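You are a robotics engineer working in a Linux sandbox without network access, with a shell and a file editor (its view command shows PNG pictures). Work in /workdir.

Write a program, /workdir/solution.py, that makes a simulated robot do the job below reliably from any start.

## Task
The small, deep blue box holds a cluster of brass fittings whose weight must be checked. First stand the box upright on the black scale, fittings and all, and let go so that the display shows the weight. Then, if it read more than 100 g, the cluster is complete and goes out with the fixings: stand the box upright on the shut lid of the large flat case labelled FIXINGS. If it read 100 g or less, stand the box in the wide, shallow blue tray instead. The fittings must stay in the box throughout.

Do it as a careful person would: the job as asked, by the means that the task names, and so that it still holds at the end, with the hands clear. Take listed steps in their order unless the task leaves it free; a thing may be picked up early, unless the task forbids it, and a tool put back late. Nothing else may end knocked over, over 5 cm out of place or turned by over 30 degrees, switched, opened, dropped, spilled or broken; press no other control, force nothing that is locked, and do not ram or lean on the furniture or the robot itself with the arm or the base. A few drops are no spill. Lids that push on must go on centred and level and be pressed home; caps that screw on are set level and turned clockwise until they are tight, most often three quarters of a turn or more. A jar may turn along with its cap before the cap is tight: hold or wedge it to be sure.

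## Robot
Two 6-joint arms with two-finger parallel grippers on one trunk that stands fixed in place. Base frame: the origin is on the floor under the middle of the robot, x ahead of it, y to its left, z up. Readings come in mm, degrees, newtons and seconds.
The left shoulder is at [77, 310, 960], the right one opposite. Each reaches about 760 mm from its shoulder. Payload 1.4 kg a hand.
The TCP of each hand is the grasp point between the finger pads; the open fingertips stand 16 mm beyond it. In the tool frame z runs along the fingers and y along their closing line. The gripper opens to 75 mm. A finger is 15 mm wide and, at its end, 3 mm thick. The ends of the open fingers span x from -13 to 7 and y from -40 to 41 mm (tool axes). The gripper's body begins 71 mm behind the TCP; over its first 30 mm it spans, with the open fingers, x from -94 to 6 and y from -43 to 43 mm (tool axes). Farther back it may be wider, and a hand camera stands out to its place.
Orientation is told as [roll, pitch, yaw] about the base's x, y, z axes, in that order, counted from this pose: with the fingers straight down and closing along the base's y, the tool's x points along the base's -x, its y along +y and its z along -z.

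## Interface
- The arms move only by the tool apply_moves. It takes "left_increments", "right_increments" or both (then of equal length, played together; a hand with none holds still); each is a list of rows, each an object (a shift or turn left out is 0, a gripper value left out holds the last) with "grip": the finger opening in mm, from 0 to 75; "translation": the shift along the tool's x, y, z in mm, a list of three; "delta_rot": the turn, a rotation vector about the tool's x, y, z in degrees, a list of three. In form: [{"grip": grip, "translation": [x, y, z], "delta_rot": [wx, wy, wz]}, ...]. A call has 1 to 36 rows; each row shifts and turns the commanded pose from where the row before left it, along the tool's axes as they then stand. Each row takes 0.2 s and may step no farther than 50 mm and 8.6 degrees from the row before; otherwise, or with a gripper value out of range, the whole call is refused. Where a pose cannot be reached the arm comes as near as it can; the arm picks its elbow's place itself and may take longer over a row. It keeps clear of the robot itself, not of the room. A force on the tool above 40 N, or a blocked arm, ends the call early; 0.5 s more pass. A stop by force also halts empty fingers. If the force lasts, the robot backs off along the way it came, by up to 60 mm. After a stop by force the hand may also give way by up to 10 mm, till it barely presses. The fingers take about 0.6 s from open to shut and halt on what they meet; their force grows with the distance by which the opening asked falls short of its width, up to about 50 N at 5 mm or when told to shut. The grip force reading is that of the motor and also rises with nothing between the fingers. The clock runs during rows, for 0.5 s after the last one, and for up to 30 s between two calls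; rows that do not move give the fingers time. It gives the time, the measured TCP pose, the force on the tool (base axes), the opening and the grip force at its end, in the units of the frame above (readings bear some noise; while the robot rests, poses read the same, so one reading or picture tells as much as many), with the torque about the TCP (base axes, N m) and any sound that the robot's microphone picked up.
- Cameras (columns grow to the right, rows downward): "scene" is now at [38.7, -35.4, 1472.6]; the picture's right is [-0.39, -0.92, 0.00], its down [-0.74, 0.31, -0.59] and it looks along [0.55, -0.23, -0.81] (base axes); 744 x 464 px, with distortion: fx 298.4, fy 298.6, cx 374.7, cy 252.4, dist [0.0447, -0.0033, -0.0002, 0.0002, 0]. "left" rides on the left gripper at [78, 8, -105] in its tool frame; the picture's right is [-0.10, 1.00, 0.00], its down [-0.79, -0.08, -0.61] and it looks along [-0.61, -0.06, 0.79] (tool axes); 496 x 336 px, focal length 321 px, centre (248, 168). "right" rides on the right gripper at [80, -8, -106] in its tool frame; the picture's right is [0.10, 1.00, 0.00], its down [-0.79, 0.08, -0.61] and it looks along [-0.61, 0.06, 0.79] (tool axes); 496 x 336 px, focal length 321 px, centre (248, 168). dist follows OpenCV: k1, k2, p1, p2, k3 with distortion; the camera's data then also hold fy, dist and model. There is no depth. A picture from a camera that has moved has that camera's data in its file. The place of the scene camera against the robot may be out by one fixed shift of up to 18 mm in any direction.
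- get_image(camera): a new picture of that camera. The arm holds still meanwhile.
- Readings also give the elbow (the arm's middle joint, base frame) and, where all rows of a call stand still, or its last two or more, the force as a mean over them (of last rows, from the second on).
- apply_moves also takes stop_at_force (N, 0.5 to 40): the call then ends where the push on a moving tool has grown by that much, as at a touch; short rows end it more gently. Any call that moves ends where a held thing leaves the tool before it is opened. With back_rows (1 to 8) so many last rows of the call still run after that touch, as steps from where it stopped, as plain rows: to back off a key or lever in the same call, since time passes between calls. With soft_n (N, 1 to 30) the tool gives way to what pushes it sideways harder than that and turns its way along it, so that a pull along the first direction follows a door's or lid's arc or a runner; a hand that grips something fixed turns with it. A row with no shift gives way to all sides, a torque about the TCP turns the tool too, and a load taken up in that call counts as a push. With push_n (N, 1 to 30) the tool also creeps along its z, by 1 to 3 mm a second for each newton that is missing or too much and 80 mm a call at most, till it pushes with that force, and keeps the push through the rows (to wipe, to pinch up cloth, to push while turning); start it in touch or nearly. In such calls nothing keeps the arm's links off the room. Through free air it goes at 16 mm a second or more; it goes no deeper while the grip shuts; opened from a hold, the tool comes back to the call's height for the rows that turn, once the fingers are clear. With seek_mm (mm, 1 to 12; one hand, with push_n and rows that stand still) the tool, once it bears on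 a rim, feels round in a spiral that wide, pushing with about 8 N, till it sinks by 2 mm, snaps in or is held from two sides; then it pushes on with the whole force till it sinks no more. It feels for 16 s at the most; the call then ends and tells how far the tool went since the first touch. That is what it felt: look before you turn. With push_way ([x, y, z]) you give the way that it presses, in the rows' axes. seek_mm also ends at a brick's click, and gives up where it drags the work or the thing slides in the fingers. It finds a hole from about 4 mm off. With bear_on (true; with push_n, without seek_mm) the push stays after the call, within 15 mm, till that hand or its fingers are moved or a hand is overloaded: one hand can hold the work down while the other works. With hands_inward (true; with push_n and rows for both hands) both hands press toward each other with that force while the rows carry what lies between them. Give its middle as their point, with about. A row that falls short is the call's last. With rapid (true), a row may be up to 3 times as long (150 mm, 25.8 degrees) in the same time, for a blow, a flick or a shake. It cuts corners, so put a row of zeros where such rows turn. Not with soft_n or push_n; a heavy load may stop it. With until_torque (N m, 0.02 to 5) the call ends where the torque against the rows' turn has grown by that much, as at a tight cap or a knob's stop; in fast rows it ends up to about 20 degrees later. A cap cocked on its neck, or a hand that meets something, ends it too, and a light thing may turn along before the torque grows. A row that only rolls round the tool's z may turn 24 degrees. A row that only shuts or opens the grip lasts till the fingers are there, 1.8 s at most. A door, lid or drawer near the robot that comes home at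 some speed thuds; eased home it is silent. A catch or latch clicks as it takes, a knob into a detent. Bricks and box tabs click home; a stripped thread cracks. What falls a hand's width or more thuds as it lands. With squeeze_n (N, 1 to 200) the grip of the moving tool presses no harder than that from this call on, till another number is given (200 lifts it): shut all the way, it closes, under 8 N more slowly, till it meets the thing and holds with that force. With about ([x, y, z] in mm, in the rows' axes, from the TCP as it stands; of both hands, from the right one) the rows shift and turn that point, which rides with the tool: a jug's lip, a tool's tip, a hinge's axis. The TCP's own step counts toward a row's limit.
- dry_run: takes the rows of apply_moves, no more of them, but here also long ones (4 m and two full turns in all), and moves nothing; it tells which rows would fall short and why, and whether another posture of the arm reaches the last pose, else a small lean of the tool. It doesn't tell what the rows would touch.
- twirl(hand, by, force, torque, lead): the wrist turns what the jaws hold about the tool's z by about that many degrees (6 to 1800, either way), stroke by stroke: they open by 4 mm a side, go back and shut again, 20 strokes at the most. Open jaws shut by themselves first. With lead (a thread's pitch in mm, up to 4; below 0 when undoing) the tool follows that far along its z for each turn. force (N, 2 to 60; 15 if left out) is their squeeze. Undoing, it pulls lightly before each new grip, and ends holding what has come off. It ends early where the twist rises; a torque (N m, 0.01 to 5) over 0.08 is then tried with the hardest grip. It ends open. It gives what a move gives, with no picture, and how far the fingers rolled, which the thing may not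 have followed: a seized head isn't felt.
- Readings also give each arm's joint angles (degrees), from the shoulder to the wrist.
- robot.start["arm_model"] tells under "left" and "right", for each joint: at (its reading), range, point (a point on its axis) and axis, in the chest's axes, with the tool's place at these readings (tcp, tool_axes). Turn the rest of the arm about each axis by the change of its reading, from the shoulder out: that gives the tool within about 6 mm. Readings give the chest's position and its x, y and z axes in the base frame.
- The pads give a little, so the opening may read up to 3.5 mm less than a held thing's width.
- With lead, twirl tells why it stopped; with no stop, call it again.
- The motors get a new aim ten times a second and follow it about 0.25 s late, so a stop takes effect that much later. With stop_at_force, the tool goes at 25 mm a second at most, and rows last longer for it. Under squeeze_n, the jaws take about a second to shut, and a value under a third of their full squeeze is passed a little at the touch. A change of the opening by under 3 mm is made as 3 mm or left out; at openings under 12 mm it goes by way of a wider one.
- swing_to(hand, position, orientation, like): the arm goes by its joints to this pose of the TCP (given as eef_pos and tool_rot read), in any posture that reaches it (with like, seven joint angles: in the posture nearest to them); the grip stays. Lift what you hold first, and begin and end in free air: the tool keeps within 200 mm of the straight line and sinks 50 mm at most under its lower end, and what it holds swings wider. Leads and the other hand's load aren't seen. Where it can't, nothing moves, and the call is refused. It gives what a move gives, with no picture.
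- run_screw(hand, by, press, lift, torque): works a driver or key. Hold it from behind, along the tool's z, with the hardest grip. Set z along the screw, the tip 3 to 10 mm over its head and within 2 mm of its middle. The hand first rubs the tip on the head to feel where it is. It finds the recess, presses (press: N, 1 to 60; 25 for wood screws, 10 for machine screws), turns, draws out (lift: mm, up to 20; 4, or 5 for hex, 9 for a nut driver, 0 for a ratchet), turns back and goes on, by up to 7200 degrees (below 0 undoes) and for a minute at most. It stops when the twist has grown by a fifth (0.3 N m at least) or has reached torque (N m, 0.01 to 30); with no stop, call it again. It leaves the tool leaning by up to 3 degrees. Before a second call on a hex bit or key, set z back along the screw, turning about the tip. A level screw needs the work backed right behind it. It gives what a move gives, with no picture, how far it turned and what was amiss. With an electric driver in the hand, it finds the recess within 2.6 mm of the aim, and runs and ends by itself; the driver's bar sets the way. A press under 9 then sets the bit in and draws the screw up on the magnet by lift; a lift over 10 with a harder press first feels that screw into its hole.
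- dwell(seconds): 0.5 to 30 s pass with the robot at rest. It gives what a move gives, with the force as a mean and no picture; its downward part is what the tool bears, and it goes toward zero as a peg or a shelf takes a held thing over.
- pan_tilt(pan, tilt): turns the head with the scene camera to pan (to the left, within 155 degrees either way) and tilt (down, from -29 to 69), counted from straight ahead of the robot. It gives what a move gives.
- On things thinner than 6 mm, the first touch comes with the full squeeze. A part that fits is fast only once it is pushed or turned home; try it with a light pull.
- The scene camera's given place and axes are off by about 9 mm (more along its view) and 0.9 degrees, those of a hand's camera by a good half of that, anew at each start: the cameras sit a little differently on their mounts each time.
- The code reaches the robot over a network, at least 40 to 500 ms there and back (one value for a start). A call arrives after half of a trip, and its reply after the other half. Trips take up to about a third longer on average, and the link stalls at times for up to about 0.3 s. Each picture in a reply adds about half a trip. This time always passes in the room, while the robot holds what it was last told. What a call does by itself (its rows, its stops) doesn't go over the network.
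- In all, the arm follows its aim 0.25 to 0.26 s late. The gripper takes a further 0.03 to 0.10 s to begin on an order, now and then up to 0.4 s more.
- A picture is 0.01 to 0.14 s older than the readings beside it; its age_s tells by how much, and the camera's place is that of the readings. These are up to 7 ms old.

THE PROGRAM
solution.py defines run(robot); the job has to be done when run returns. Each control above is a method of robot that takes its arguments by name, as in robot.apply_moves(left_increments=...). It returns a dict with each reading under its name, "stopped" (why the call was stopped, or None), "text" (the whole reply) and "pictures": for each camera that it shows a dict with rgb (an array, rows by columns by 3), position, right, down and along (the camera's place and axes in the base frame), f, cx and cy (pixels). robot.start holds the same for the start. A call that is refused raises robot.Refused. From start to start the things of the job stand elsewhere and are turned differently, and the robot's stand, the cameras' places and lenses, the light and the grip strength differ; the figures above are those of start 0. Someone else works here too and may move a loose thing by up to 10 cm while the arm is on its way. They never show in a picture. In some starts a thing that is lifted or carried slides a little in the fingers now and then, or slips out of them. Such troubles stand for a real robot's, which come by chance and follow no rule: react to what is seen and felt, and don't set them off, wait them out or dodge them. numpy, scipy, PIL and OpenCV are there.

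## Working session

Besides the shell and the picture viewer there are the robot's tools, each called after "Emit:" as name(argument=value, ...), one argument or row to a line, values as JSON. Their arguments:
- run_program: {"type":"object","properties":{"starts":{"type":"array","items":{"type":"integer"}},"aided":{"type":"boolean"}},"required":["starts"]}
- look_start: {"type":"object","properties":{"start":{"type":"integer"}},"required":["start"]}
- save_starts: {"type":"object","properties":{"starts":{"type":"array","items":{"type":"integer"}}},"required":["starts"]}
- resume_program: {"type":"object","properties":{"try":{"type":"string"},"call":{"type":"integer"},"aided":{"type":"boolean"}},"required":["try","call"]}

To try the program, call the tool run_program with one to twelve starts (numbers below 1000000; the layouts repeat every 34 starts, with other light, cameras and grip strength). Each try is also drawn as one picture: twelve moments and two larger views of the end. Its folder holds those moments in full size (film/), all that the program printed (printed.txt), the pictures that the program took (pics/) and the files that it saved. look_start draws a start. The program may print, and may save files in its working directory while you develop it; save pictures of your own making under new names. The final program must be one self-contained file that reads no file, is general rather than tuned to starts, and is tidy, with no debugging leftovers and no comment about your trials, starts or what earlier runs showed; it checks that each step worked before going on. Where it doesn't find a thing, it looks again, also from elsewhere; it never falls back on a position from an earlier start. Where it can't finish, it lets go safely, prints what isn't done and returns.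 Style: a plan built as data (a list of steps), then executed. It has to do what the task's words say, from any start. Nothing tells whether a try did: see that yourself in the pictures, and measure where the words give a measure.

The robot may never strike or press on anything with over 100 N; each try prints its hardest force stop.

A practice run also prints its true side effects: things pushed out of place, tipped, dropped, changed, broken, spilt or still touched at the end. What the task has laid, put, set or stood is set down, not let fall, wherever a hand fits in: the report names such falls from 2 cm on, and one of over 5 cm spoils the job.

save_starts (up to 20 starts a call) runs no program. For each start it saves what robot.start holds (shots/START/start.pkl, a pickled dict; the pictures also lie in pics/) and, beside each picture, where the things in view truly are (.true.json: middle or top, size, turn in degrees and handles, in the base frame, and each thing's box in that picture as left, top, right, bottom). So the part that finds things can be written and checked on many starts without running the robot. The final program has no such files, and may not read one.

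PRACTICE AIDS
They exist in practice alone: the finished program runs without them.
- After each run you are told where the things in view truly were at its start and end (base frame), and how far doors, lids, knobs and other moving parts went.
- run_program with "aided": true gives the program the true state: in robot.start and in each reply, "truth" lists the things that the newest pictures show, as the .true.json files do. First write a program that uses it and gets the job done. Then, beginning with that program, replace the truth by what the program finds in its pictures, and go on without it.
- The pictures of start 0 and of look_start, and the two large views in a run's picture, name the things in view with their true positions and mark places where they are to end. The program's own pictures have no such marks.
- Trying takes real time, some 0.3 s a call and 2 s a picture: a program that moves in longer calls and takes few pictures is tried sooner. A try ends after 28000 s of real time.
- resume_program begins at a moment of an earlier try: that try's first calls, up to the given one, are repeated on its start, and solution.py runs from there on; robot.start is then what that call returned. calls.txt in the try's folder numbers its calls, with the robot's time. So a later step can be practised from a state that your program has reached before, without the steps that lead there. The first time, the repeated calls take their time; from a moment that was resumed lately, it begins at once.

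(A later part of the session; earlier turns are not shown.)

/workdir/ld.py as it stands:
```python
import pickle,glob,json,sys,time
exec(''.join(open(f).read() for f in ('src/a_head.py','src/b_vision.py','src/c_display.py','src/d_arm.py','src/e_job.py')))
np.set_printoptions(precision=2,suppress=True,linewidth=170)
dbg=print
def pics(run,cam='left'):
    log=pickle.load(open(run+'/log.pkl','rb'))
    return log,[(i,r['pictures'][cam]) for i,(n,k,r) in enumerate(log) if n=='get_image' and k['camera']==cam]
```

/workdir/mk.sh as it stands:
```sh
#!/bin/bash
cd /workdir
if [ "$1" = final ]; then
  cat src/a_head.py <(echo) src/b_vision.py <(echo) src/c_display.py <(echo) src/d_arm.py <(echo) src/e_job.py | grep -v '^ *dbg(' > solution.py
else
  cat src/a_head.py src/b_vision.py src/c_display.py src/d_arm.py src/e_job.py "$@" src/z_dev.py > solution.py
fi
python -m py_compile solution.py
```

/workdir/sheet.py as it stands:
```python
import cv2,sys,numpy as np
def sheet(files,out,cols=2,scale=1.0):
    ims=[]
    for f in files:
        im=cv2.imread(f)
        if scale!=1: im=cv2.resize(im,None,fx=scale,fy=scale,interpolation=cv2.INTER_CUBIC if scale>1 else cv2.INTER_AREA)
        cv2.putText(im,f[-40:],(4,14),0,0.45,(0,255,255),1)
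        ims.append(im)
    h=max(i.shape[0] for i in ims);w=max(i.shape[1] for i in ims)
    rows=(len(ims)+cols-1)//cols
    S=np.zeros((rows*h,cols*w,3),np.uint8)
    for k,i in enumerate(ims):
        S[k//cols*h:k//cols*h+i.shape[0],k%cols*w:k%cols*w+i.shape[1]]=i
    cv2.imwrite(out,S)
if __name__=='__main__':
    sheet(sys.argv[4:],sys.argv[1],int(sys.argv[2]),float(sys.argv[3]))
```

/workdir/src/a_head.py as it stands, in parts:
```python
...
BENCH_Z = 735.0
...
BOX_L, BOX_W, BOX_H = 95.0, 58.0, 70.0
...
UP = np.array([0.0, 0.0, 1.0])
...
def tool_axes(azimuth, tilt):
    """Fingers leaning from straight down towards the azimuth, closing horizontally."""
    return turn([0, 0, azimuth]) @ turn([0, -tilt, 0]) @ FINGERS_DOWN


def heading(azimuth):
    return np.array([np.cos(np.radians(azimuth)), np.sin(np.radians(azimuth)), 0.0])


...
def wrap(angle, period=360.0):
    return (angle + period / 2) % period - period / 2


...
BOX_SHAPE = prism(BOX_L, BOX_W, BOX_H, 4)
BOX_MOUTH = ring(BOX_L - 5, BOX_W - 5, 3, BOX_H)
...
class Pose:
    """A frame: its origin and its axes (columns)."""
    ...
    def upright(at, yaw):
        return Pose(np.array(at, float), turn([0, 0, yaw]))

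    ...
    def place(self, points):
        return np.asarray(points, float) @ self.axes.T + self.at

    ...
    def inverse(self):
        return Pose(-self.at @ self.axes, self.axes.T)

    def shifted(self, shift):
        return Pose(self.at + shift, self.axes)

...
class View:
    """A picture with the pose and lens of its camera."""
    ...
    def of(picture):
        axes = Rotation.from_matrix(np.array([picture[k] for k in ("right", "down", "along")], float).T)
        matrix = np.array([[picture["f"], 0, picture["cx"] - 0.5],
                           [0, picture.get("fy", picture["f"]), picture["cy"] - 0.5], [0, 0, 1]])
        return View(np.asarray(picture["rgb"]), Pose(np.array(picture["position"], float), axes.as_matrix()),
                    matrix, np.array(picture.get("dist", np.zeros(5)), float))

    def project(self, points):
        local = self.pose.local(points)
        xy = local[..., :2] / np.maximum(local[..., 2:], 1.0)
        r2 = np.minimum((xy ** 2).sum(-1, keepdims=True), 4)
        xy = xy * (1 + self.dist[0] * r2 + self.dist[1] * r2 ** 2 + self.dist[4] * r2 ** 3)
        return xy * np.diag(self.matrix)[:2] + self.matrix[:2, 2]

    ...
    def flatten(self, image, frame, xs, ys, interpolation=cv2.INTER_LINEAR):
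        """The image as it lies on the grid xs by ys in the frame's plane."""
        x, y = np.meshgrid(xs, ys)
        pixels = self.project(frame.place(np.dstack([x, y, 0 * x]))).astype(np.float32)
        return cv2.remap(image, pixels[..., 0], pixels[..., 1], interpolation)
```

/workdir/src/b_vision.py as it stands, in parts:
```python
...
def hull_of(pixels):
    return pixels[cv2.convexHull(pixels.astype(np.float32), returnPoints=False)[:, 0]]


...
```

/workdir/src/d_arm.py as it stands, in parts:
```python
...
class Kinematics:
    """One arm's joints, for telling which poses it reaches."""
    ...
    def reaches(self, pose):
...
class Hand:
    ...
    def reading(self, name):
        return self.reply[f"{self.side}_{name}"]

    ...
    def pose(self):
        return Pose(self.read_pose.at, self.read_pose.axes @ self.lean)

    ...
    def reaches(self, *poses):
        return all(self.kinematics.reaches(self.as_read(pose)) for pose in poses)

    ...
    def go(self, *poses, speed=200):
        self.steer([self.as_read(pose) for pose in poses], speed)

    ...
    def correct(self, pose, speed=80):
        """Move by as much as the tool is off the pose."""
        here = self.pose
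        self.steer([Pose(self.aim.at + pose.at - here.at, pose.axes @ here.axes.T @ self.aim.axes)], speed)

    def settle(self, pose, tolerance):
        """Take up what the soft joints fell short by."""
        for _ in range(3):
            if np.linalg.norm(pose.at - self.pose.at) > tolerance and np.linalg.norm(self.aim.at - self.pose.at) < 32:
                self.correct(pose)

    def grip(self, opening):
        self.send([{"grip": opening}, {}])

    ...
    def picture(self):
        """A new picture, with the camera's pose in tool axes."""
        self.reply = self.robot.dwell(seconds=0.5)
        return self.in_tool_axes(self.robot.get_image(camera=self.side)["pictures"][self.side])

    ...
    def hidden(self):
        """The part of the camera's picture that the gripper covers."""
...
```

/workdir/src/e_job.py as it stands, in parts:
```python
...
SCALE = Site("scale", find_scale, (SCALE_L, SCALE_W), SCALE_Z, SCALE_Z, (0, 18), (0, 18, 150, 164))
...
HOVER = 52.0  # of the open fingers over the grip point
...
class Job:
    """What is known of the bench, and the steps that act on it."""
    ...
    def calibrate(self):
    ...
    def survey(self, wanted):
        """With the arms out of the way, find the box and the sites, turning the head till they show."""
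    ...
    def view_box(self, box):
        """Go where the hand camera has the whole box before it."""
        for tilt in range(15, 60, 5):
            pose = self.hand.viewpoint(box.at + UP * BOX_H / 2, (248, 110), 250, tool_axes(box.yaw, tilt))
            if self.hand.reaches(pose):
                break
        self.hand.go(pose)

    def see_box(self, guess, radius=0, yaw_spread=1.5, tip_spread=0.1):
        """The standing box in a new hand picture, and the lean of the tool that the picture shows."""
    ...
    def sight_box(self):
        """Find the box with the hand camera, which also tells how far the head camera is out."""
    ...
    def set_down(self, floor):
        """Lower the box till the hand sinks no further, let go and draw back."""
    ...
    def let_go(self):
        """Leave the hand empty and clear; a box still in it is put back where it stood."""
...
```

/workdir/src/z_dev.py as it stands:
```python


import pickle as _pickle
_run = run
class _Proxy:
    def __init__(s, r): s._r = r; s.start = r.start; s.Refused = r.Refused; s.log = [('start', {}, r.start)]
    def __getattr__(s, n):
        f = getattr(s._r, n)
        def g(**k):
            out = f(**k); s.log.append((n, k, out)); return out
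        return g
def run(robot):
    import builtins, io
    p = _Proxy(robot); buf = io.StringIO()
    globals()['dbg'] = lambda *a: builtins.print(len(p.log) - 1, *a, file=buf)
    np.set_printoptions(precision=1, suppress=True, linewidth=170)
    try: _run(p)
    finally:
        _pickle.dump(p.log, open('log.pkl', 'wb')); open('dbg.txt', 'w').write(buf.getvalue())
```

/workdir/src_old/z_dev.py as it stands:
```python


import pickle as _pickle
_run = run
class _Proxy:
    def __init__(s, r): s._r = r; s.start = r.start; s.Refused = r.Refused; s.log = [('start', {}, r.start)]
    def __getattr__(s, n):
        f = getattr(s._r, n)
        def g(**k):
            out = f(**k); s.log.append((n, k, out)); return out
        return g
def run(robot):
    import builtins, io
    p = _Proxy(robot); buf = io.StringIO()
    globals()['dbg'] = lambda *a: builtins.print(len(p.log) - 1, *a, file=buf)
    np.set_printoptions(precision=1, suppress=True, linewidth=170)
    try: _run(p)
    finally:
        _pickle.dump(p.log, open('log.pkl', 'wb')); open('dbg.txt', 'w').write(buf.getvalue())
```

View /workdir/runs/010_start22/film.png

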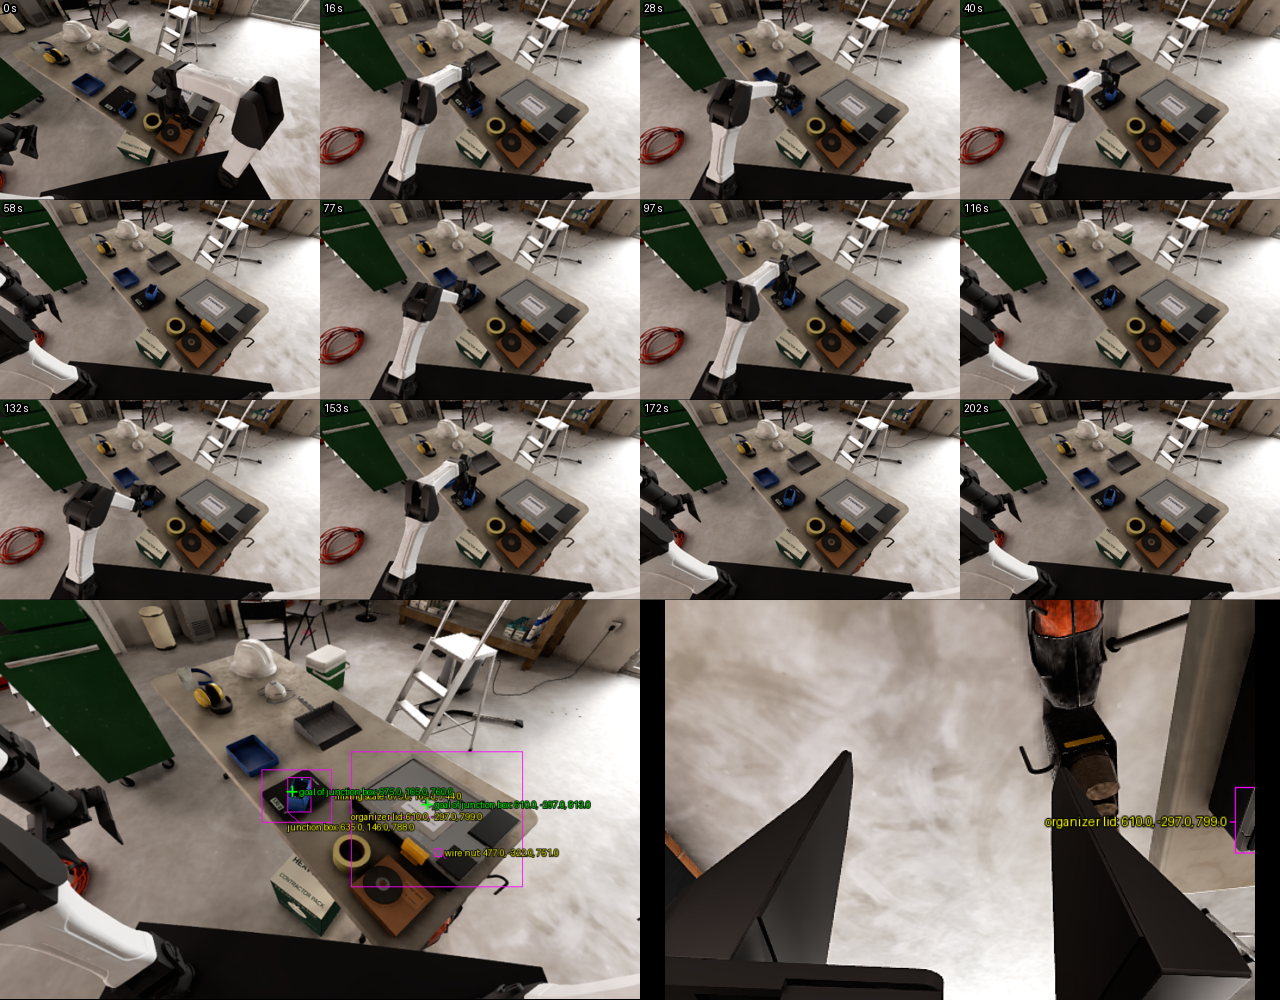

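```bash
cd /workdir && ls runs/010_start22/pics | grep left.png | tr '\n' ' '; python - <<'E'
import pickle
log=pickle.load(open('runs/010_start22/log.pkl','rb'))
for i in list(range(19,34))+list(range(57,63)):
    n,k,r=log[i]
    print(i,n,len(k.get('left_increments',[])),r.get('time_s'),r.get('left_eef_pos'),r.get('left_tool_rot'),r.get('left_grip_width'),r.get('left_grasp_force'),r.get('left_contact_force'),list(r.get('pictures',{})),r.get('stopped'))
print(log[60][2]['text'])
E
cd runs/010_start22/pics; f=$(ls | grep left.png | sed -n '5,7p;12,13p'); cd /workdir; python sheet.py v/s1.png 3 1.0 $(for x in $f; do echo runs/010_start22/pics/$x; done)
```

```text
000_left.png 007_left.png 013_left.png 017_left.png 022_left.png 028_left.png 032_left.png 043_left.png 047_left.png 050_left.png 058_left.png 061_left.png 067_left.png 082_left.png 085_left.png 094_left.png 104_left.png 107_left.png 115_left.png 125_left.png 128_left.png 136_left.png 145_left.png 149_left.png 157_left.png 19 get_image 0 None None None None None None ['left'] None
20 apply_moves 2 25.5 [549.7, 102.2, 790.0] [3.2, -41.9, -50.3] 57.3 57.4 [-2.8, 0.6, 1.5] [] None
21 apply_moves 5 27.1 [540.5, 106.5, 823.7] [1.1, -39.5, -48.9] 56.9 54.5 [-0.6, 0.0, -4.1] [] None
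22 apply_moves 3 28.3 [549.1, 104.2, 841.6] [1.7, -41.5, -49.4] 56.7 57.0 [-4.5, 0.6, -3.1] [] None
23 dwell 0 29.4 [549.3, 104.3, 841.9] [1.7, -41.6, -49.4] 56.7 56.5 [0.5, -0.4, -3.4] [] None
24 get_image 0 None None None None None None ['left'] None
25 apply_moves 7 32.5 [673.2, 143.0, 849.3] [1.7, -41.4, -16.2] 56.7 57.5 [-9.1, 1.5, -2.4] [] None
26 dwell 0 33.6 [673.3, 143.1, 849.3] [1.7, -41.4, -16.2] 56.7 56.8 [-8.6, 2.5, -1.1] [] None
27 get_image 0 None None None None None None ['left'] None
28 get_image 0 None None None None None None ['scene'] None
29 apply_moves 3 36.2 [685.2, 139.7, 843.8] [1.3, -44.6, -15.8] 56.7 56.9 [2.4, -1.9, 5.0] [] None
30 apply_moves 1 36.9 [686.0, 139.8, 843.2] [1.3, -44.9, -15.8] 56.7 57.0 [6.3, -1.7, 4.1] [] None
31 apply_moves 1 37.7 [686.9, 139.6, 842.1] [1.2, -45.3, -15.7] 56.7 57.2 [0.7, 0.2, 4.3] [] None
32 apply_moves 3 38.9 [680.8, 140.9, 843.6] [1.2, -43.4, -15.7] 56.7 57.3 [4.8, -0.7, -0.5] [] None
33 apply_moves 2 40.1 [680.6, 141.8, 842.9] [1.1, -43.3, -15.6] 74.8 0.0 [2.0, -1.0, 0.6] [] None
57 get_image 0 None None None None None None ['left'] None
58 apply_moves 2 77.0 [654.8, 147.5, 809.6] [5.4, -62.2, -19.0] 57.3 56.8 [-5.3, 0.0, 1.2] [] None
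59 apply_moves 8 79.3 [645.2, 149.5, 870.8] [4.8, -58.4, -18.4] 57.3 57.0 [4.3, -1.6, -5.0] [] None
60 apply_moves 4 81.4 [660.2, 145.0, 916.7] [4.1, -64.1, -17.9] 0.0 41.8 [-1.0, 0.2, -0.3] [] stopped in row 4 (left hand): the held thing left the tool; the commanded pose is now the measured one
61 apply_moves 2 83.0 [661.2, 144.9, 917.8] [4.1, -64.4, -17.9] 75.0 0.0 [0.2, -0.3, 0.6] [] None
62 apply_moves 6 84.8 [632.9, 151.9, 991.9] [4.0, -64.1, -17.9] 75.0 0.1 [7.8, -2.4, 0.0] [] None
time_s: 81.4
left_eef_pos: [660.2, 145.0, 916.7]
left_tool_rot: [4.1, -64.1, -17.9]
left_contact_force: [-1.0, 0.2, -0.3]
left_ft_torque: [0.02, 0.04, 0.02]
left_grip_width: 0.0
left_grasp_force: 41.8
left_joint angles: [14.9, 40.4, 0.0, 86.7, -11.3, 91.4, -1.3]
left_elbow: [244.9, 250.9, 1161.1]
right_eef_pos: [201.3, -560.6, 1001.1]
right_tool_rot: [0.0, -0.6, -60.0]
right_contact_force: [0.4, -0.6, 0.1]
right_ft_torque: [-0.01, 0.02, 0.01]
right_grip_width: 75.0
right_grasp_force: 0.0
right_joint angles: [-61.3, 14.7, 0.0, 83.0, 81.7, 90.0, -1.3]
right_elbow: [102.0, -376.0, 1215.2]
left joints allow a turn about the tool's z of: [110.0, -120.0]
chest position: [0.1, 0.0, 960.0]
chest axes: [[1.0, 0.0, 0.0], [0.0, 1.0, 0.0], [0.0, 0.0, 1.0]]
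head pan, tilt: [4.9, 53.9]
stopped in row 4 (left hand): the held thing left the tool; the commanded pose is now the measured one
```

View /workdir/v/s1.png

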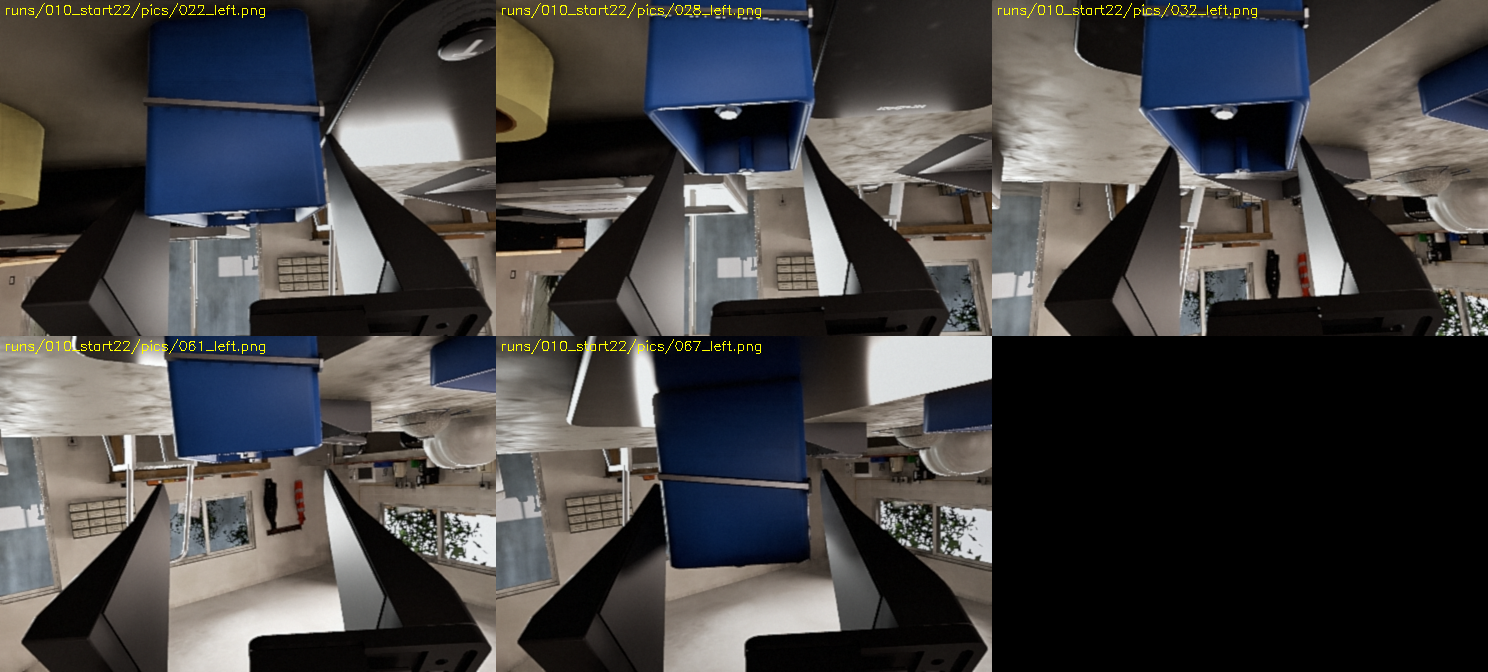

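```bash
cd /workdir && cat > e10.py <<'E'

def run(robot):
    job = Job(robot)
    job.calibrate(); job.survey(SCALE)
    for tilt, h in ((30, 32), (45, 32), (15, 32), (52, 40)):
      try:
        hand = job.hand
        if job.box is None:
            job.box = Pose.upright(job.box_seen.at, wrap(job.box_seen.yaw + 30, 180) - 30); job.sight_box()
        else:
            job.view_box(job.box); job.box = job.see_box(job.box, radius=60, yaw_spread=3)[0]
        job.grasp = Pose(np.array([0.0, 0, h]), tool_axes(0, tilt))
        hand.go((job.box @ job.grasp).shifted(UP * (HOVER + 52 - h)), speed=140)
        job.box, hand.lean = job.see_box(job.box)
        tool = job.box @ job.grasp
        hand.settle(Pose(np.r_[tool.at[:2], hand.pose.at[2]], tool.axes), 2.5)
        hand.correct(tool, speed=70); hand.settle(tool, 4)
        job.held = hand.pose.inverse() @ job.box
        S = []
        def snap(tag):
            own = hand.picture(); S.append((tag, own, job.held, hand.pose, hand.hidden(), hand.reply.get('truth')))
            t = [(x['centre'], x.get('tilt')) for x in hand.reply.get('truth', []) if x['name'] == 'junction box']
            dbg(tilt, tag, (hand.pose @ job.held).at + 35 * UP, t, hand.reading('grip_width'))
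        snap('open'); hand.grip(0); snap('shut')
        here = hand.pose
        hand.correct(here.shifted(UP * 60), speed=90); hand.settle(here.shifted(UP * 60), 12); snap('lift')
        hand.go(here.shifted([-10, -40, 75]), here.shifted(UP * 66), speed=100); snap('carried')
        job.set_down(BENCH_Z)
      except Setback as e:
        print(tilt, e); dbg(tilt, 'SETBACK', e); job.held = None; job.let_go()
      import pickle; pickle.dump([(a, b.rgb, b.pose.at, b.pose.axes, b.matrix, c.at, c.axes, d.at, d.axes, e, f) for a, b, c, d, e, f in S], open(f'snap{tilt}.pkl', 'wb'))
E
./mk.sh e10.py
```

```text
(no output)
```

Emit:
run_program(
  starts=[22,0,56,7],
  aided=true,
)

```text
start 22: the program ran to its end; ended at 142 s after 133 calls; force stops 0; side effects: none; picture: runs/011_start22/film.png
truly, at the start (base frame, mm): junction box middle [551.0, 99.0, 770.0], turned 135.0 degrees; mixing scale middle [675.0, 165.0, 744.0], turned -136.0 degrees; organizer lid middle [610.0, -297.0, 799.0], turned to -0.0 degrees (shut 0.0, open 110.0); abrasive disc middle [343.0, -138.0, 766.0], turned 135.0 degrees; abrasive disc carton middle [325.0, -163.0, 750.0], turned -135.0 degrees; organizer latch middle [439.0, -227.0, 794.0], turned to -0.0 degrees (shut 0.0, open 70.0); masking tape roll middle [435.0, -46.0, 759.0], turned 135.0 degrees; wire nut middle [477.0, -322.0, 751.0], turned -177.0 degrees; corner bracket middle [576.0, -223.0, 759.0], turned 164.0 degrees; brass tee middle [562.0, 86.0, 746.0], turned 135.0 degrees; screw organizer middle [609.0, -298.0, 766.0], turned -135.0 degrees; driver bit middle [675.0, -123.0, 742.0], turned 135.0 degrees
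truly, at the end (base frame, mm): junction box middle [566.0, 104.0, 770.0], turned 138.0 degrees; mixing scale middle [675.0, 165.0, 744.0], turned -136.0 degrees; organizer lid middle [610.0, -297.0, 799.0], turned to -0.0 degrees (shut 0.0, open 110.0); brass tee middle [578.0, 92.0, 746.0], turned 137.0 degrees; mixing scale tare button middle [575.0, 188.0, 754.0], slid to -0.0 (shut 0.0, open 2.0); masking tape roll middle [435.0, -46.0, 759.0], turned 135.0 degrees; abrasive disc middle [343.0, -138.0, 766.0], turned 135.0 degrees; corner bracket middle [576.0, -223.0, 759.0], turned 164.0 degrees; organizer latch middle [439.0, -227.0, 794.0], turned to -0.0 degrees (shut 0.0, open 70.0); abrasive disc carton middle [325.0, -163.0, 750.0], turned -135.0 degrees; corner bracket middle [534.0, -265.0, 759.0], turned 149.0 degrees; parts tray middle [863.0, 382.0, 752.0], turned -135.0 degrees; screw organizer middle [609.0, -298.0, 766.0], turned -135.0 degrees; wire nut middle [477.0, -322.0, 751.0], turned -177.0 degrees
truly, parts that move: organizer lid turns from 0 (shut) to 110 (open) degrees: -0 at the start, -0 to -0 on the way, -0 at the end; organizer latch turns from 0 (shut) to 70 (open) degrees: -0 at the start, -0 to -0 on the way, -0 at the end; mixing scale tare button slides from 0 (shut) to 2 (open) mm: -0 at the start, -0 to -0 on the way, -0 at the end

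start 0: the program ran to its end; ended at 160 s after 123 calls; force stops 0; side effects: none; picture: runs/011_start0/film.png
truly, at the start (base frame, mm): junction box middle [480.0, 99.0, 770.0], turned 135.0 degrees; mixing scale middle [669.0, 151.0, 744.0], turned 120.0 degrees; organizer lid middle [539.0, -297.0, 799.0], turned to -0.0 degrees (shut 0.0, open 110.0); abrasive disc middle [272.0, -138.0, 766.0], turned 135.0 degrees; organizer latch middle [368.0, -227.0, 794.0], turned to -0.0 degrees (shut 0.0, open 70.0); abrasive disc carton middle [255.0, -163.0, 750.0], turned -135.0 degrees; masking tape roll middle [364.0, -46.0, 759.0], turned 135.0 degrees; corner bracket middle [463.0, -265.0, 759.0], turned 149.0 degrees; wire nut middle [407.0, -322.0, 751.0], turned -177.0 degrees; corner bracket middle [506.0, -223.0, 759.0], turned 164.0 degrees; driver bit middle [562.0, -166.0, 742.0], turned 135.0 degrees; brass tee middle [492.0, 86.0, 746.0], turned 135.0 degrees; screw organizer middle [539.0, -298.0, 766.0], turned -135.0 degrees; brass elbow middle [460.0, 117.0, 746.0], turned 135.0 degrees; driver bit middle [604.0, -123.0, 742.0], turned 135.0 degrees; wire nut middle [520.0, -435.0, 751.0], turned 140.0 degrees
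truly, at the end (base frame, mm): junction box middle [508.0, 71.0, 770.0], turned 136.0 degrees; mixing scale middle [669.0, 151.0, 744.0], turned 120.0 degrees; organizer lid middle [539.0, -297.0, 799.0], turned to -0.0 degrees (shut 0.0, open 110.0); brass tee middle [519.0, 56.0, 746.0], turned 135.0 degrees; masking tape roll middle [364.0, -46.0, 759.0], turned 135.0 degrees; abrasive disc middle [272.0, -138.0, 766.0], turned 135.0 degrees; corner bracket middle [506.0, -223.0, 759.0], turned 164.0 degrees; organizer latch middle [368.0, -227.0, 794.0], turned to -0.0 degrees (shut 0.0, open 70.0); abrasive disc carton middle [255.0, -163.0, 750.0], turned -135.0 degrees; corner bracket middle [463.0, -265.0, 759.0], turned 149.0 degrees; screw organizer middle [539.0, -298.0, 766.0], turned -135.0 degrees; wire nut middle [407.0, -322.0, 751.0], turned -177.0 degrees; wire nut middle [520.0, -435.0, 751.0], turned 140.0 degrees; parts tray middle [792.0, 382.0, 752.0], turned -135.0 degrees
truly, parts that move: organizer lid turns from 0 (shut) to 110 (open) degrees: -0 at the start, -0 to -0 on the way, -0 at the end; organizer latch turns from 0 (shut) to 70 (open) degrees: -0 at the start, -0 to -0 on the way, -0 at the end; mixing scale tare button slides from 0 (shut) to 2 (open) mm: -0 at the start, -0 to -0 on the way, -0 at the end
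15 the left arm was stopped: stopped in row 5 (left hand): the held thing left the tool; the commanded pose is now the measured one

start 56: the program ran to its end; ended at 137 s after 126 calls; force stops 0; side effects: none; picture: runs/011_start56/film.png
truly, at the start (base frame, mm): junction box middle [551.0, 99.0, 770.0], turned 135.0 degrees; mixing scale middle [675.0, 165.0, 744.0], turned -136.0 degrees; organizer lid middle [610.0, -297.0, 799.0], turned to -0.0 degrees (shut 0.0, open 110.0); abrasive disc middle [343.0, -138.0, 766.0], turned 135.0 degrees; abrasive disc carton middle [325.0, -163.0, 750.0], turned -135.0 degrees; organizer latch middle [439.0, -227.0, 794.0], turned to -0.0 degrees (shut 0.0, open 70.0); masking tape roll middle [435.0, -46.0, 759.0], turned 135.0 degrees; wire nut middle [477.0, -322.0, 751.0], turned -177.0 degrees; corner bracket middle [576.0, -223.0, 759.0], turned 164.0 degrees; screw organizer middle [609.0, -298.0, 766.0], turned -135.0 degrees; brass tee middle [562.0, 86.0, 746.0], turned 135.0 degrees; driver bit middle [675.0, -123.0, 742.0], turned 135.0 degrees
truly, at the end (base frame, mm): junction box middle [557.0, 98.0, 770.0], turned 137.0 degrees; mixing scale middle [675.0, 165.0, 744.0], turned -136.0 degrees; organizer lid middle [610.0, -297.0, 799.0], turned to -0.0 degrees (shut 0.0, open 110.0); brass elbow middle [536.0, 115.0, 746.0], turned 137.0 degrees; brass tee middle [569.0, 85.0, 746.0], turned 137.0 degrees; mixing scale tare button middle [575.0, 188.0, 754.0], slid to -0.0 (shut 0.0, open 2.0); masking tape roll middle [435.0, -46.0, 759.0], turned 135.0 degrees; abrasive disc middle [343.0, -138.0, 766.0], turned 135.0 degrees; organizer latch middle [439.0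, -227.0, 794.0], turned to -0.0 degrees (shut 0.0, open 70.0); corner bracket middle [576.0, -223.0, 759.0], turned 164.0 degrees; abrasive disc carton middle [325.0, -163.0, 750.0], turned -135.0 degrees; corner bracket middle [534.0, -265.0, 759.0], turned 149.0 degrees; wire nut middle [477.0, -322.0, 751.0], turned -177.0 degrees
truly, parts that move: organizer lid turns from 0 (shut) to 110 (open) degrees: -0 at the start, -0 to -0 on the way, -0 at the end; organizer latch turns from 0 (shut) to 70 (open) degrees: -0 at the start, -0 to -0 on the way, -0 at the end; mixing scale tare button slides from 0 (shut) to 2 (open) mm: -0 at the start, -0 to -0 on the way, -0 at the end
52 the left arm was stopped: stopped in row 1 (left hand): the held thing left the tool; the commanded pose is now the measured one

start 7: the program ran to its end; ended at 126 s after 120 calls; force stops 0; side effects: none; picture: runs/011_start7/film.png
truly, at the start (base frame, mm): junction box middle [516.0, 135.0, 770.0], turned 135.0 degrees; mixing scale middle [684.0, 202.0, 744.0], turned 36.0 degrees; organizer lid middle [575.0, -261.0, 799.0], turned to -0.0 degrees (shut 0.0, open 110.0); organizer latch middle [403.0, -191.0, 794.0], turned to -0.0 degrees (shut 0.0, open 70.0); abrasive disc middle [308.0, -103.0, 766.0], turned 135.0 degrees; abrasive disc carton middle [290.0, -127.0, 750.0], turned -135.0 degrees; brass elbow middle [495.0, 152.0, 746.0], turned 135.0 degrees; masking tape roll middle [400.0, -11.0, 759.0], turned 135.0 degrees; brass tee middle [527.0, 121.0, 746.0], turned 135.0 degrees; wire nut middle [442.0, -286.0, 751.0], turned -177.0 degrees; corner bracket middle [499.0, -230.0, 759.0], turned 149.0 degrees; corner bracket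 middle [541.0, -187.0, 759.0], turned 164.0 degrees; driver bit middle [597.0, -130.0, 742.0], turned 135.0 degrees; screw organizer middle [574.0, -263.0, 766.0], turned -135.0 degrees; driver bit middle [640.0, -88.0, 742.0], turned 135.0 degrees; wire nut middle [555.0, -400.0, 751.0], turned 140.0 degrees
truly, at the end (base frame, mm): junction box middle [519.0, 132.0, 770.0], turned 137.0 degrees; mixing scale middle [684.0, 202.0, 744.0], turned 36.0 degrees; organizer lid middle [575.0, -261.0, 799.0], turned to -0.0 degrees (shut 0.0, open 110.0); brass elbow middle [498.0, 149.0, 746.0], turned 136.0 degrees; brass tee middle [529.0, 118.0, 746.0], turned 136.0 degrees; masking tape roll middle [400.0, -11.0, 759.0], turned 135.0 degrees; mixing scale tare button middle [779.0, 164.0, 754.0], slid to -0.0 (shut 0.0, open 2.0); abrasive disc middle [308.0, -103.0, 766.0], turned 135.0 degrees; corner bracket middle [541.0, -187.0, 759.0], turned 164.0 degrees; organizer latch middle [403.0, -191.0, 794.0], turned to -0.0 degrees (shut 0.0, open 70.0); abrasive disc carton middle [290.0, -127.0, 750.0], turned -135.0 degrees; corner bracket middle [499.0, -230.0, 759.0], turned 149.0 degrees; screw organizer middle [574.0, -263.0, 766.0], turned -135.0 degrees; parts tray middle [827.0, 417.0, 752.0], turned -135.0 degrees; wire nut middle [442.0, -286.0, 751.0], turned -177.0 degrees
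truly, parts that move: organizer lid turns from 0 (shut) to 110 (open) degrees: -0 at the start, -0 to -0 on the way, -0 at the end; organizer latch turns from 0 (shut) to 70 (open) degrees: -0 at the start, -0 to -0 on the way, -0 at the end; mixing scale tare button slides from 0 (shut) to 2 (open) mm: -0 at the start, -0 to -0 on the way, -0 at the end
30 the left arm was stopped: stopped in row 3 (left hand): the held thing left the tool; the commanded pose is now the measured one
```

```bash
cd /workdir && for s in 22 0 56 7; do echo == $s; grep -E "open|shut|lift|carried|SETBACK|landed" runs/011_start$s/dbg.txt | cut -c1-140; done; python - <<'E'
import pickle
for s in (0,56,7):
    log=pickle.load(open(f'runs/011_start{s}/log.pkl','rb'))
    for i,(n,k,r) in enumerate(log):
        if r.get('stopped'):
            for j in range(i-3,i+2):
                n,k,r=log[j]
                t=[(x['centre'],x.get('yaw'),x.get('tilt')) for x in r.get('truth',[]) if x['name']=='junction box']
                print(s,j,n,len(k.get('left_increments',[])),r.get('time_s'),r.get('left_eef_pos'),r.get('left_grip_width'),t)
E
```

```text
== 22
22 30 open [553.6  94.4 773.3] [([551.0, 99.0, 770.0], 0)] 75.0
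25 30 shut [554.   94.3 773.4] [([550.0, 99.0, 770.0], 0)] 57.3
29 30 lift [554.5  94.9 832.9] [([551.0, 99.0, 828.0], 0)] 57.3
32 30 carried [553.2  99.4 835.3] [([550.0, 101.0, 829.0], 1)] 57.3
37 landed [557.9  98.3 750. ] [ -0.1   0.2 -46. ] [-5.5 -2.7 -0.1 -0.4] pressing [ 4.  4. 11.]
51 45 open [556.3  98.6 774.8] [([554.0, 100.0, 770.0], 0)] 75.0
54 45 shut [556.1  98.7 774.3] [([555.0, 101.0, 770.0], 0)] 57.3
58 45 lift [554.8  99.8 831.3] [([553.0, 102.0, 824.0], 1)] 57.3
61 45 carried [556.4 103.7 834. ] [([554.0, 103.0, 827.0], 1)] 57.3
65 landed [560.5 102.1 749.4] [ -0.1   0.2 -44.8] [-3.5 -1.4  0.2] pressing [4.5 3.4 6.3]
81 15 open [560.   96.8 772. ] [([558.0, 102.0, 770.0], 0)] 75.0
84 15 shut [560.1  96.3 772.4] [([557.0, 101.0, 770.0], 0)] 57.3
87 15 lift [559.1  97.8 824.8] [([556.0, 101.0, 822.0], 1)] 57.3
90 15 carried [559.8 102.1 826.6] [([556.0, 104.0, 824.0], 2)] 57.3
98 landed [564.8  99.3 735.9] [  0.1  -0.2 -43.9] [-0.6 -3.9 -0.2 -4.8 -4.7 -1.  -0.7] pressing [4.7 3.  8.8]
114 52 open [563.  100.9 775.2] [([561.0, 102.0, 770.0], 0)] 75.0
117 52 shut [562.8 100.  775.4] [([563.0, 104.0, 770.0], 0)] 57.3
121 52 lift [562.4 100.6 833.5] [([562.0, 104.0, 826.0], 1)] 57.3
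124 52 carried [562.8 104.5 835.1] [([562.0, 105.0, 829.0], 2)] 57.3
130 landed [567.5 102.9 740.4] [ -0.4  -0.  -43. ] [-5.  -3.5 -3.6 -0.8 -0.5] pressing [4.9 3.1 5.4]
== 0
20 30 open [484.8  95.3 769.7] [([480.0, 99.0, 770.0], 0)] 74.9
23 30 shut [484.7  95.1 769.6] [([480.0, 99.0, 770.0], 0)] 57.4
27 30 lift [484.2  96.5 828.9] [([482.0, 97.0, 787.0], 2)] 57.4
30 30 carried [487.2 103.1 831.8] [([484.0, 102.0, 790.0], 2)] 57.4
33 landed [500.4  95.3 774.5] [ -0.9  -2.6 -46.2] [-0.3 -0.1] pressing [14.7  1.2 27.5]
49 45 open [499.8  95.3 769.3] [([494.0, 97.0, 770.0], 0)] 74.9
52 45 shut [499.5  95.1 769.1] [([495.0, 98.0, 770.0], 0)] 57.4
56 45 lift [499.4  95.6 827.3] [([495.0, 99.0, 827.0], 1)] 57.4
59 45 carried [499.3 103.1 827.5] [([494.0, 104.0, 821.0], 1)] 57.4
64 landed [506.  102.4 742.9] [  0.2   0.2 -45.5] [-5.  -4.6 -2.2  0.5] pressing [6.5 7.1 3.9]
79 15 open [504.8 100.  769.7] [([501.0, 104.0, 770.0], 0)] 74.9
82 15 shut [504.9 100.2 769.5] [([501.0, 104.0, 770.0], 0)] 57.4
86 15 lift [505.8 100.9 830. ] [([501.0, 104.0, 829.0], 0)] 57.4
87 15 SETBACK the left arm was stopped: stopped in row 5 (left hand): the held thing left the tool; the commanded pose is now the measured o
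103 52 open [512.7  65.5 769. ] [([509.0, 70.0, 770.0], 0)] 74.9
106 52 shut [512.8  66.2 769. ] [([508.0, 69.0, 770.0], 0)] 57.4
110 52 lift [510.9  67.9 825.5] [([505.0, 71.0, 825.0], 1)] 57.4
113 52 carried [502.9  69.9 820.4] [([499.0, 71.0, 821.0], 3)] 57.4
120 landed [512.9  67.3 733.9] [  0.1   0.3 -44.5] [-5.8 -3.4 -4.9 -3.6 -0.5 -1.2] pressing [0.2 1.  2.9]
== 56
22 30 open [552.1  95.7 774. ] [([551.0, 99.0, 770.0], 0)] 75.0
25 30 shut [552.5  95.9 774.2] [([550.0, 98.0, 770.0], 0)] 57.5
29 30 lift [551.5  96.4 832.5] [([549.0, 99.0, 778.0], 2)] 56.9
32 30 carried [550.9 100.3 834.9] [([548.0, 102.0, 781.0], 1)] 56.9
35 landed [560.2  94.  785.8] [ -1.   -1.7 -45.7] [-0.4 -0.1] pressing [ 7.2 -1.2 38.7]
49 45 open [557.6  97.1 775. ] [([556.0, 98.0, 770.0], 0)] 74.9
52 45 shut [557.4  97.  774.8] [([556.0, 98.0, 770.0], 0)] 57.3
56 45 lift [559.  98. 834.] [([557.0, 98.0, 827.0], 1)] 57.3
59 45 carried [552.3 102.8 828.9] [([551.0, 101.0, 823.0], 2)] 57.3
66 landed [559.7  99.6 739.7] [ -0.1  -0.1 -45.3] [-5.3 -2.6 -4.  -3.  -1.  -0.1] pressing [2.3 2.7 8.6]
82 15 open [559.1  94.1 772.5] [([558.0, 99.0, 770.0], 0)] 75.0
85 15 shut [557.7  94.9 773.1] [([555.0, 97.0, 770.0], 0)] 57.5
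88 15 lift [554.7  96.7 821.8] [([552.0, 98.0, 818.0], 1)] 57.5
91 15 carried [554.8  99.  828.5] [([552.0, 99.0, 825.0], 2)] 57.5
100 landed [559.3  96.3 736.6] [  0.1   0.2 -43.8] [-1.4 -1.8 -3.2 -4.7 -3.3 -3.9 -0.4 -0.3] pressing [ 1.6  1.4 13.5]
116 52 open [556.8  99.2 773.5] [([556.0, 98.0, 770.0], 0)] 75.0
119 52 shut [557.4  98.7 774.4] [([557.0, 98.0, 770.0], 0)] 57.5
123 52 lift [562.9  97.6 839.4] [([557.0, 98.0, 770.0], 0)] 0.0
124 52 SETBACK the left arm was stopped: stopped in row 1 (left hand): the held thing left the tool; the commanded pose is now the measured 
== 7
22 30 open [515.2 129.3 777.8] [([516.0, 135.0, 770.0], 0)] 75.0
25 30 shut [515.5 129.2 777.7] [([516.0, 135.0, 770.0], 0)] 57.3
27 30 SETBACK the left arm was stopped: stopped in row 3 (left hand): the held thing left the tool; the commanded pose is now the measured o
42 45 open [515.3 130.4 781.3] [([517.0, 134.0, 770.0], 0)] 75.0
45 45 shut [515.3 130.2 781.3] [([518.0, 135.0, 770.0], 0)] 57.3
49 45 lift [514.4 131.6 839.2] [([516.0, 136.0, 826.0], 1)] 57.3
52 45 carried [510.8 132.  840.9] [([513.0, 135.0, 828.0], 2)] 57.3
57 landed [515.4 129.7 746. ] [  0.   -0.  -44.2] [-5.2 -1.9 -0.7 -0.6] pressing [ 0.1 -0.5  7. ]
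70 15 open [517.4 124.4 774.4] [([518.0, 133.0, 770.0], 0)] 75.0
73 15 shut [518.9 124.4 774.4] [([518.0, 133.0, 770.0], 0)] 57.2
77 15 lift [518.7 124.1 835.2] [([517.0, 133.0, 829.0], 0)] 57.2
80 15 carried [515.4 125.3 836.4] [([513.0, 132.0, 824.0], 2)] 57.2
86 landed [518.8 124.5 747.8] [  0.3  -0.1 -43.4] [-5.  -3.  -3.5 -0.5 -0.1] pressing [-0.1 -0.1 12.8]
103 52 open [514.1 127.4 782.5] [([517.0, 131.0, 770.0], 0)] 75.0
106 52 shut [514.2 127.4 782.7] [([519.0, 132.0, 770.0], 0)] 57.2
110 52 lift [514.4 128.2 842.7] [([519.0, 134.0, 828.0], 1)] 57.2
113 52 carried [511.  128.6 844. ] [([515.0, 133.0, 831.0], 1)] 57.2
117 landed [514.4 127.6 747.5] [ -0.    0.  -43.6] [-3.5 -1.1 -0.6] pressing [0.3 0.2 4.5]
0 84 apply_moves 3 110.1 [506.7, 101.3, 826.1] 57.4 [([501.0, 104.0, 829.0], 136.0, 0)]
0 85 dwell 0 111.4 [506.5, 101.1, 826.0] 57.4 [([501.0, 104.0, 829.0], 136.0, 0)]
0 86 get_image 0 None None None [([501.0, 104.0, 830.0], 136.0, 0)]
0 87 apply_moves 7 114.3 [505.5, 78.7, 836.4] 0.0 [([509.0, 70.0, 770.0], 137.0, 0)]
0 88 apply_moves 2 115.9 [505.6, 78.9, 836.3] 74.9 [([509.0, 70.0, 770.0], 137.0, 0)]
56 121 apply_moves 3 132.3 [556.0, 98.9, 834.8] 58.2 [([557.0, 98.0, 770.0], 137.0, 0)]
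56 122 dwell 0 133.4 [561.0, 97.5, 843.4] 0.0 [([557.0, 98.0, 770.0], 137.0, 0)]
56 123 get_image 0 None None None [([557.0, 98.0, 770.0], 137.0, 0)]
56 124 apply_moves 7 134.0 [560.3, 95.7, 843.0] 0.0 [([557.0, 98.0, 770.0], 137.0, 0)]
56 125 apply_moves 2 135.4 [559.9, 96.8, 842.0] 74.6 [([557.0, 98.0, 770.0], 137.0, 0)]
7 24 dwell 0 28.3 [514.9, 129.9, 775.0] 57.3 [([516.0, 135.0, 770.0], 135.0, 0)]
7 25 get_image 0 None None None [([516.0, 135.0, 770.0], 135.0, 0)]
7 26 apply_moves 6 30.2 [504.7, 133.1, 813.9] 57.3 [([505.0, 139.0, 808.0], 135.0, 3)]
7 27 apply_moves 3 32.4 [519.7, 128.7, 841.6] 0.0 [([517.0, 134.0, 770.0], 136.0, 0)]
7 28 apply_moves 2 33.8 [519.7, 128.6, 841.7] 75.0 [([517.0, 134.0, 770.0], 136.0, 0)]
```

```bash
cd /workdir && cat > t20.py <<'E'
exec(open('ld.py').read())
ims=[]
for run in ('010_start5','010_start16','010_start19','010_start22','010_start9','010_start28'):
    log,P=pics('runs/'+run,'scene')
    v=View.of(P[2][1])
    f=v.flatten(v.rgb,Pose.upright([0,0,BENCH_Z],0),np.arange(250,900,1.5),np.arange(-300,400,1.5))
    f=np.ascontiguousarray(f.transpose(1,0,2)[::-1,::-1,::-1])
    ims.append(f)
cv2.imwrite('v/s1.png',np.vstack([np.hstack(ims[:3]),np.hstack(ims[3:])]))
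log=pickle.load(open('runs/010_start5/log.pkl','rb'))
K=Kinematics(log[0][2],'right')
for off in (0,20,35,50,65):
  row=[]
  for tilt in (0,10,20,30,40,50):
    ok=[d for d in range(300,760,5) if all(K.reaches(Pose(np.r_[K.base[:2]+d*heading(35)[:2],z],tool_axes(35-off,tilt))) for z in (767,850))]
    row.append((min(ok),max(ok)) if ok else None)
  print(off,row)
print(K.base)
E
python t20.py
```

```text
0 [(300, 470), (300, 515), (300, 560), (300, 600), (300, 645), (300, 685)]
20 [(300, 475), (300, 515), (300, 555), (300, 595), (300, 635), (300, 675)]
35 [(300, 480), (300, 515), (300, 550), (300, 585), (300, 620), (300, 655)]
50 [(300, 485), (300, 515), (300, 540), (300, 570), (300, 595), (300, 625)]
65 [(300, 495), (300, 515), (300, 535), (300, 550), (300, 565), (300, 580)]
[  59.9 -300.1  919.1]
```

View /workdir/v/s1.png

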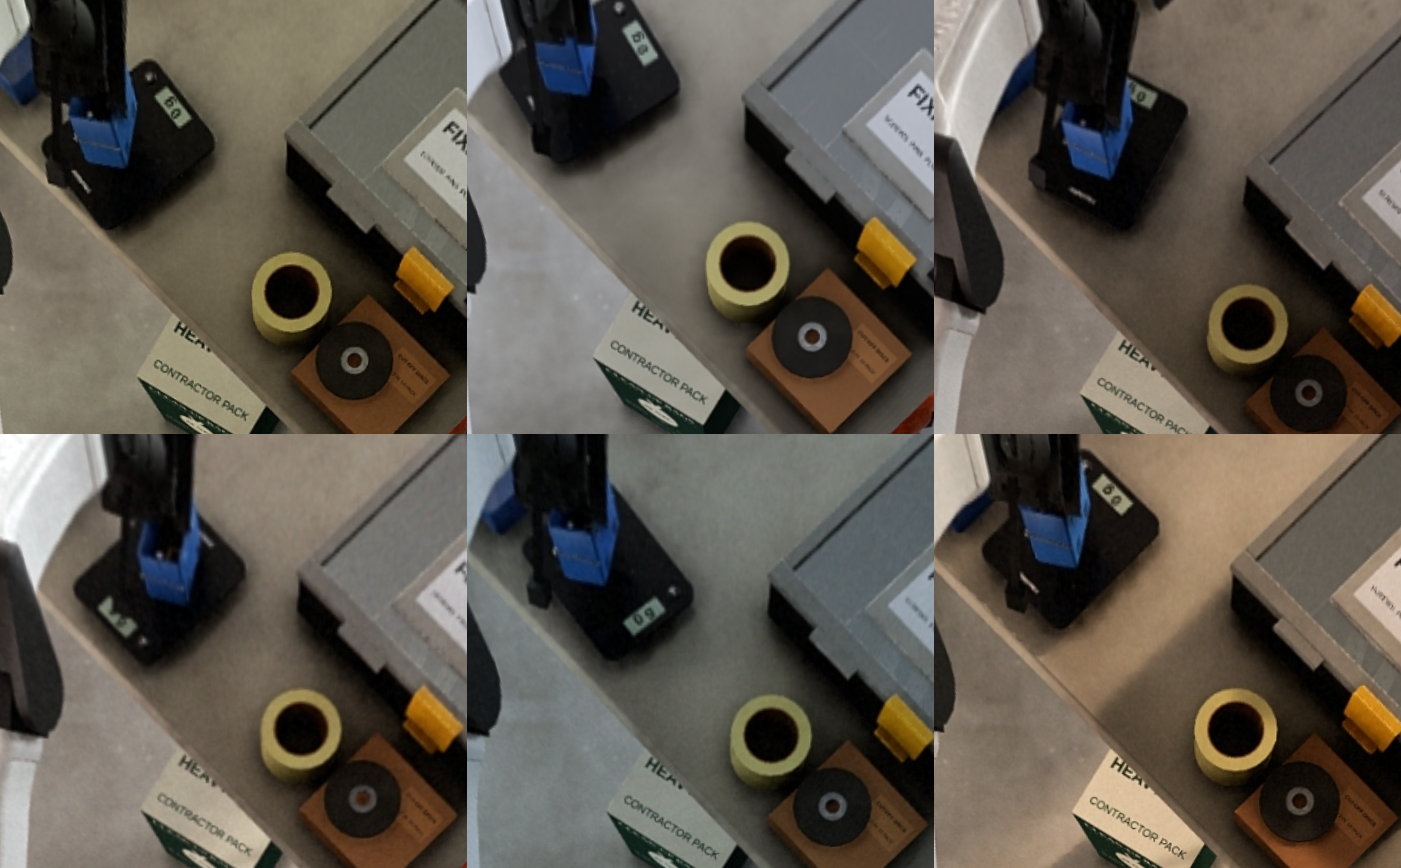

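```bash
cd /workdir && cat > snaps.py <<'E'
exec(open('ld.py').read())
def load():
    out=[]
    for f in sorted(glob.glob('runs/01[1-9]_start*/snap*.pkl')):
        for tag,rgb,at,axes,M,hat,haxes,tat,taxes,hid,truth in pickle.load(open(f,'rb')):
            t=[x for x in truth or [] if x['name']=='junction box']
            out.append(dict(name=f[5:-4]+tag,view=View(rgb,Pose(at,axes),M,np.zeros(5)),held=Pose(hat,haxes),tool=Pose(tat,taxes),hidden=hid,truth=t and t[0]))
    return out
def draw(own,poses,name=''):
    im=np.ascontiguousarray(own.rgb[...,::-1])
    for p,c in zip(poses,((0,255,255),(0,0,255),(0,255,0))):
        if p is None: continue
        for S in (BOX_SHAPE,BOX_MOUTH): cv2.polylines(im,[np.round(hull_of(own.project(p.place(S)))).astype(np.int32)],True,c,1)
        e=np.round(own.project(p.place([[-BOX_L/2,-BOX_W/2,35],[-BOX_L/2,BOX_W/2,35]]))).astype(np.int32); cv2.polylines(im,[e],False,c,1)
    cv2.putText(im,name,(4,330),0,0.5,(0,255,255),1)
    return im
def grid(ims,cols,scale=1):
    ims=ims+[ims[0]*0]*(-len(ims)%cols)
    return cv2.resize(np.vstack([np.hstack(ims[i:i+cols]) for i in range(0,len(ims),cols)]),None,fx=scale,fy=scale,interpolation=cv2.INTER_AREA)
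E
cat > t21.py <<'E'
exec(open('snaps.py').read())
S=load(); print(len(S))
sel=[s for s in S if s['name'].endswith(('lift','open')) and ('start0' in s['name'] or 'start56' in s['name'])]
cv2.imwrite('v/s1.png',grid([draw(s['view'],[s['held']],s['name']) for s in sel],4,0.85))
E
python t21.py
```

```text
60
```

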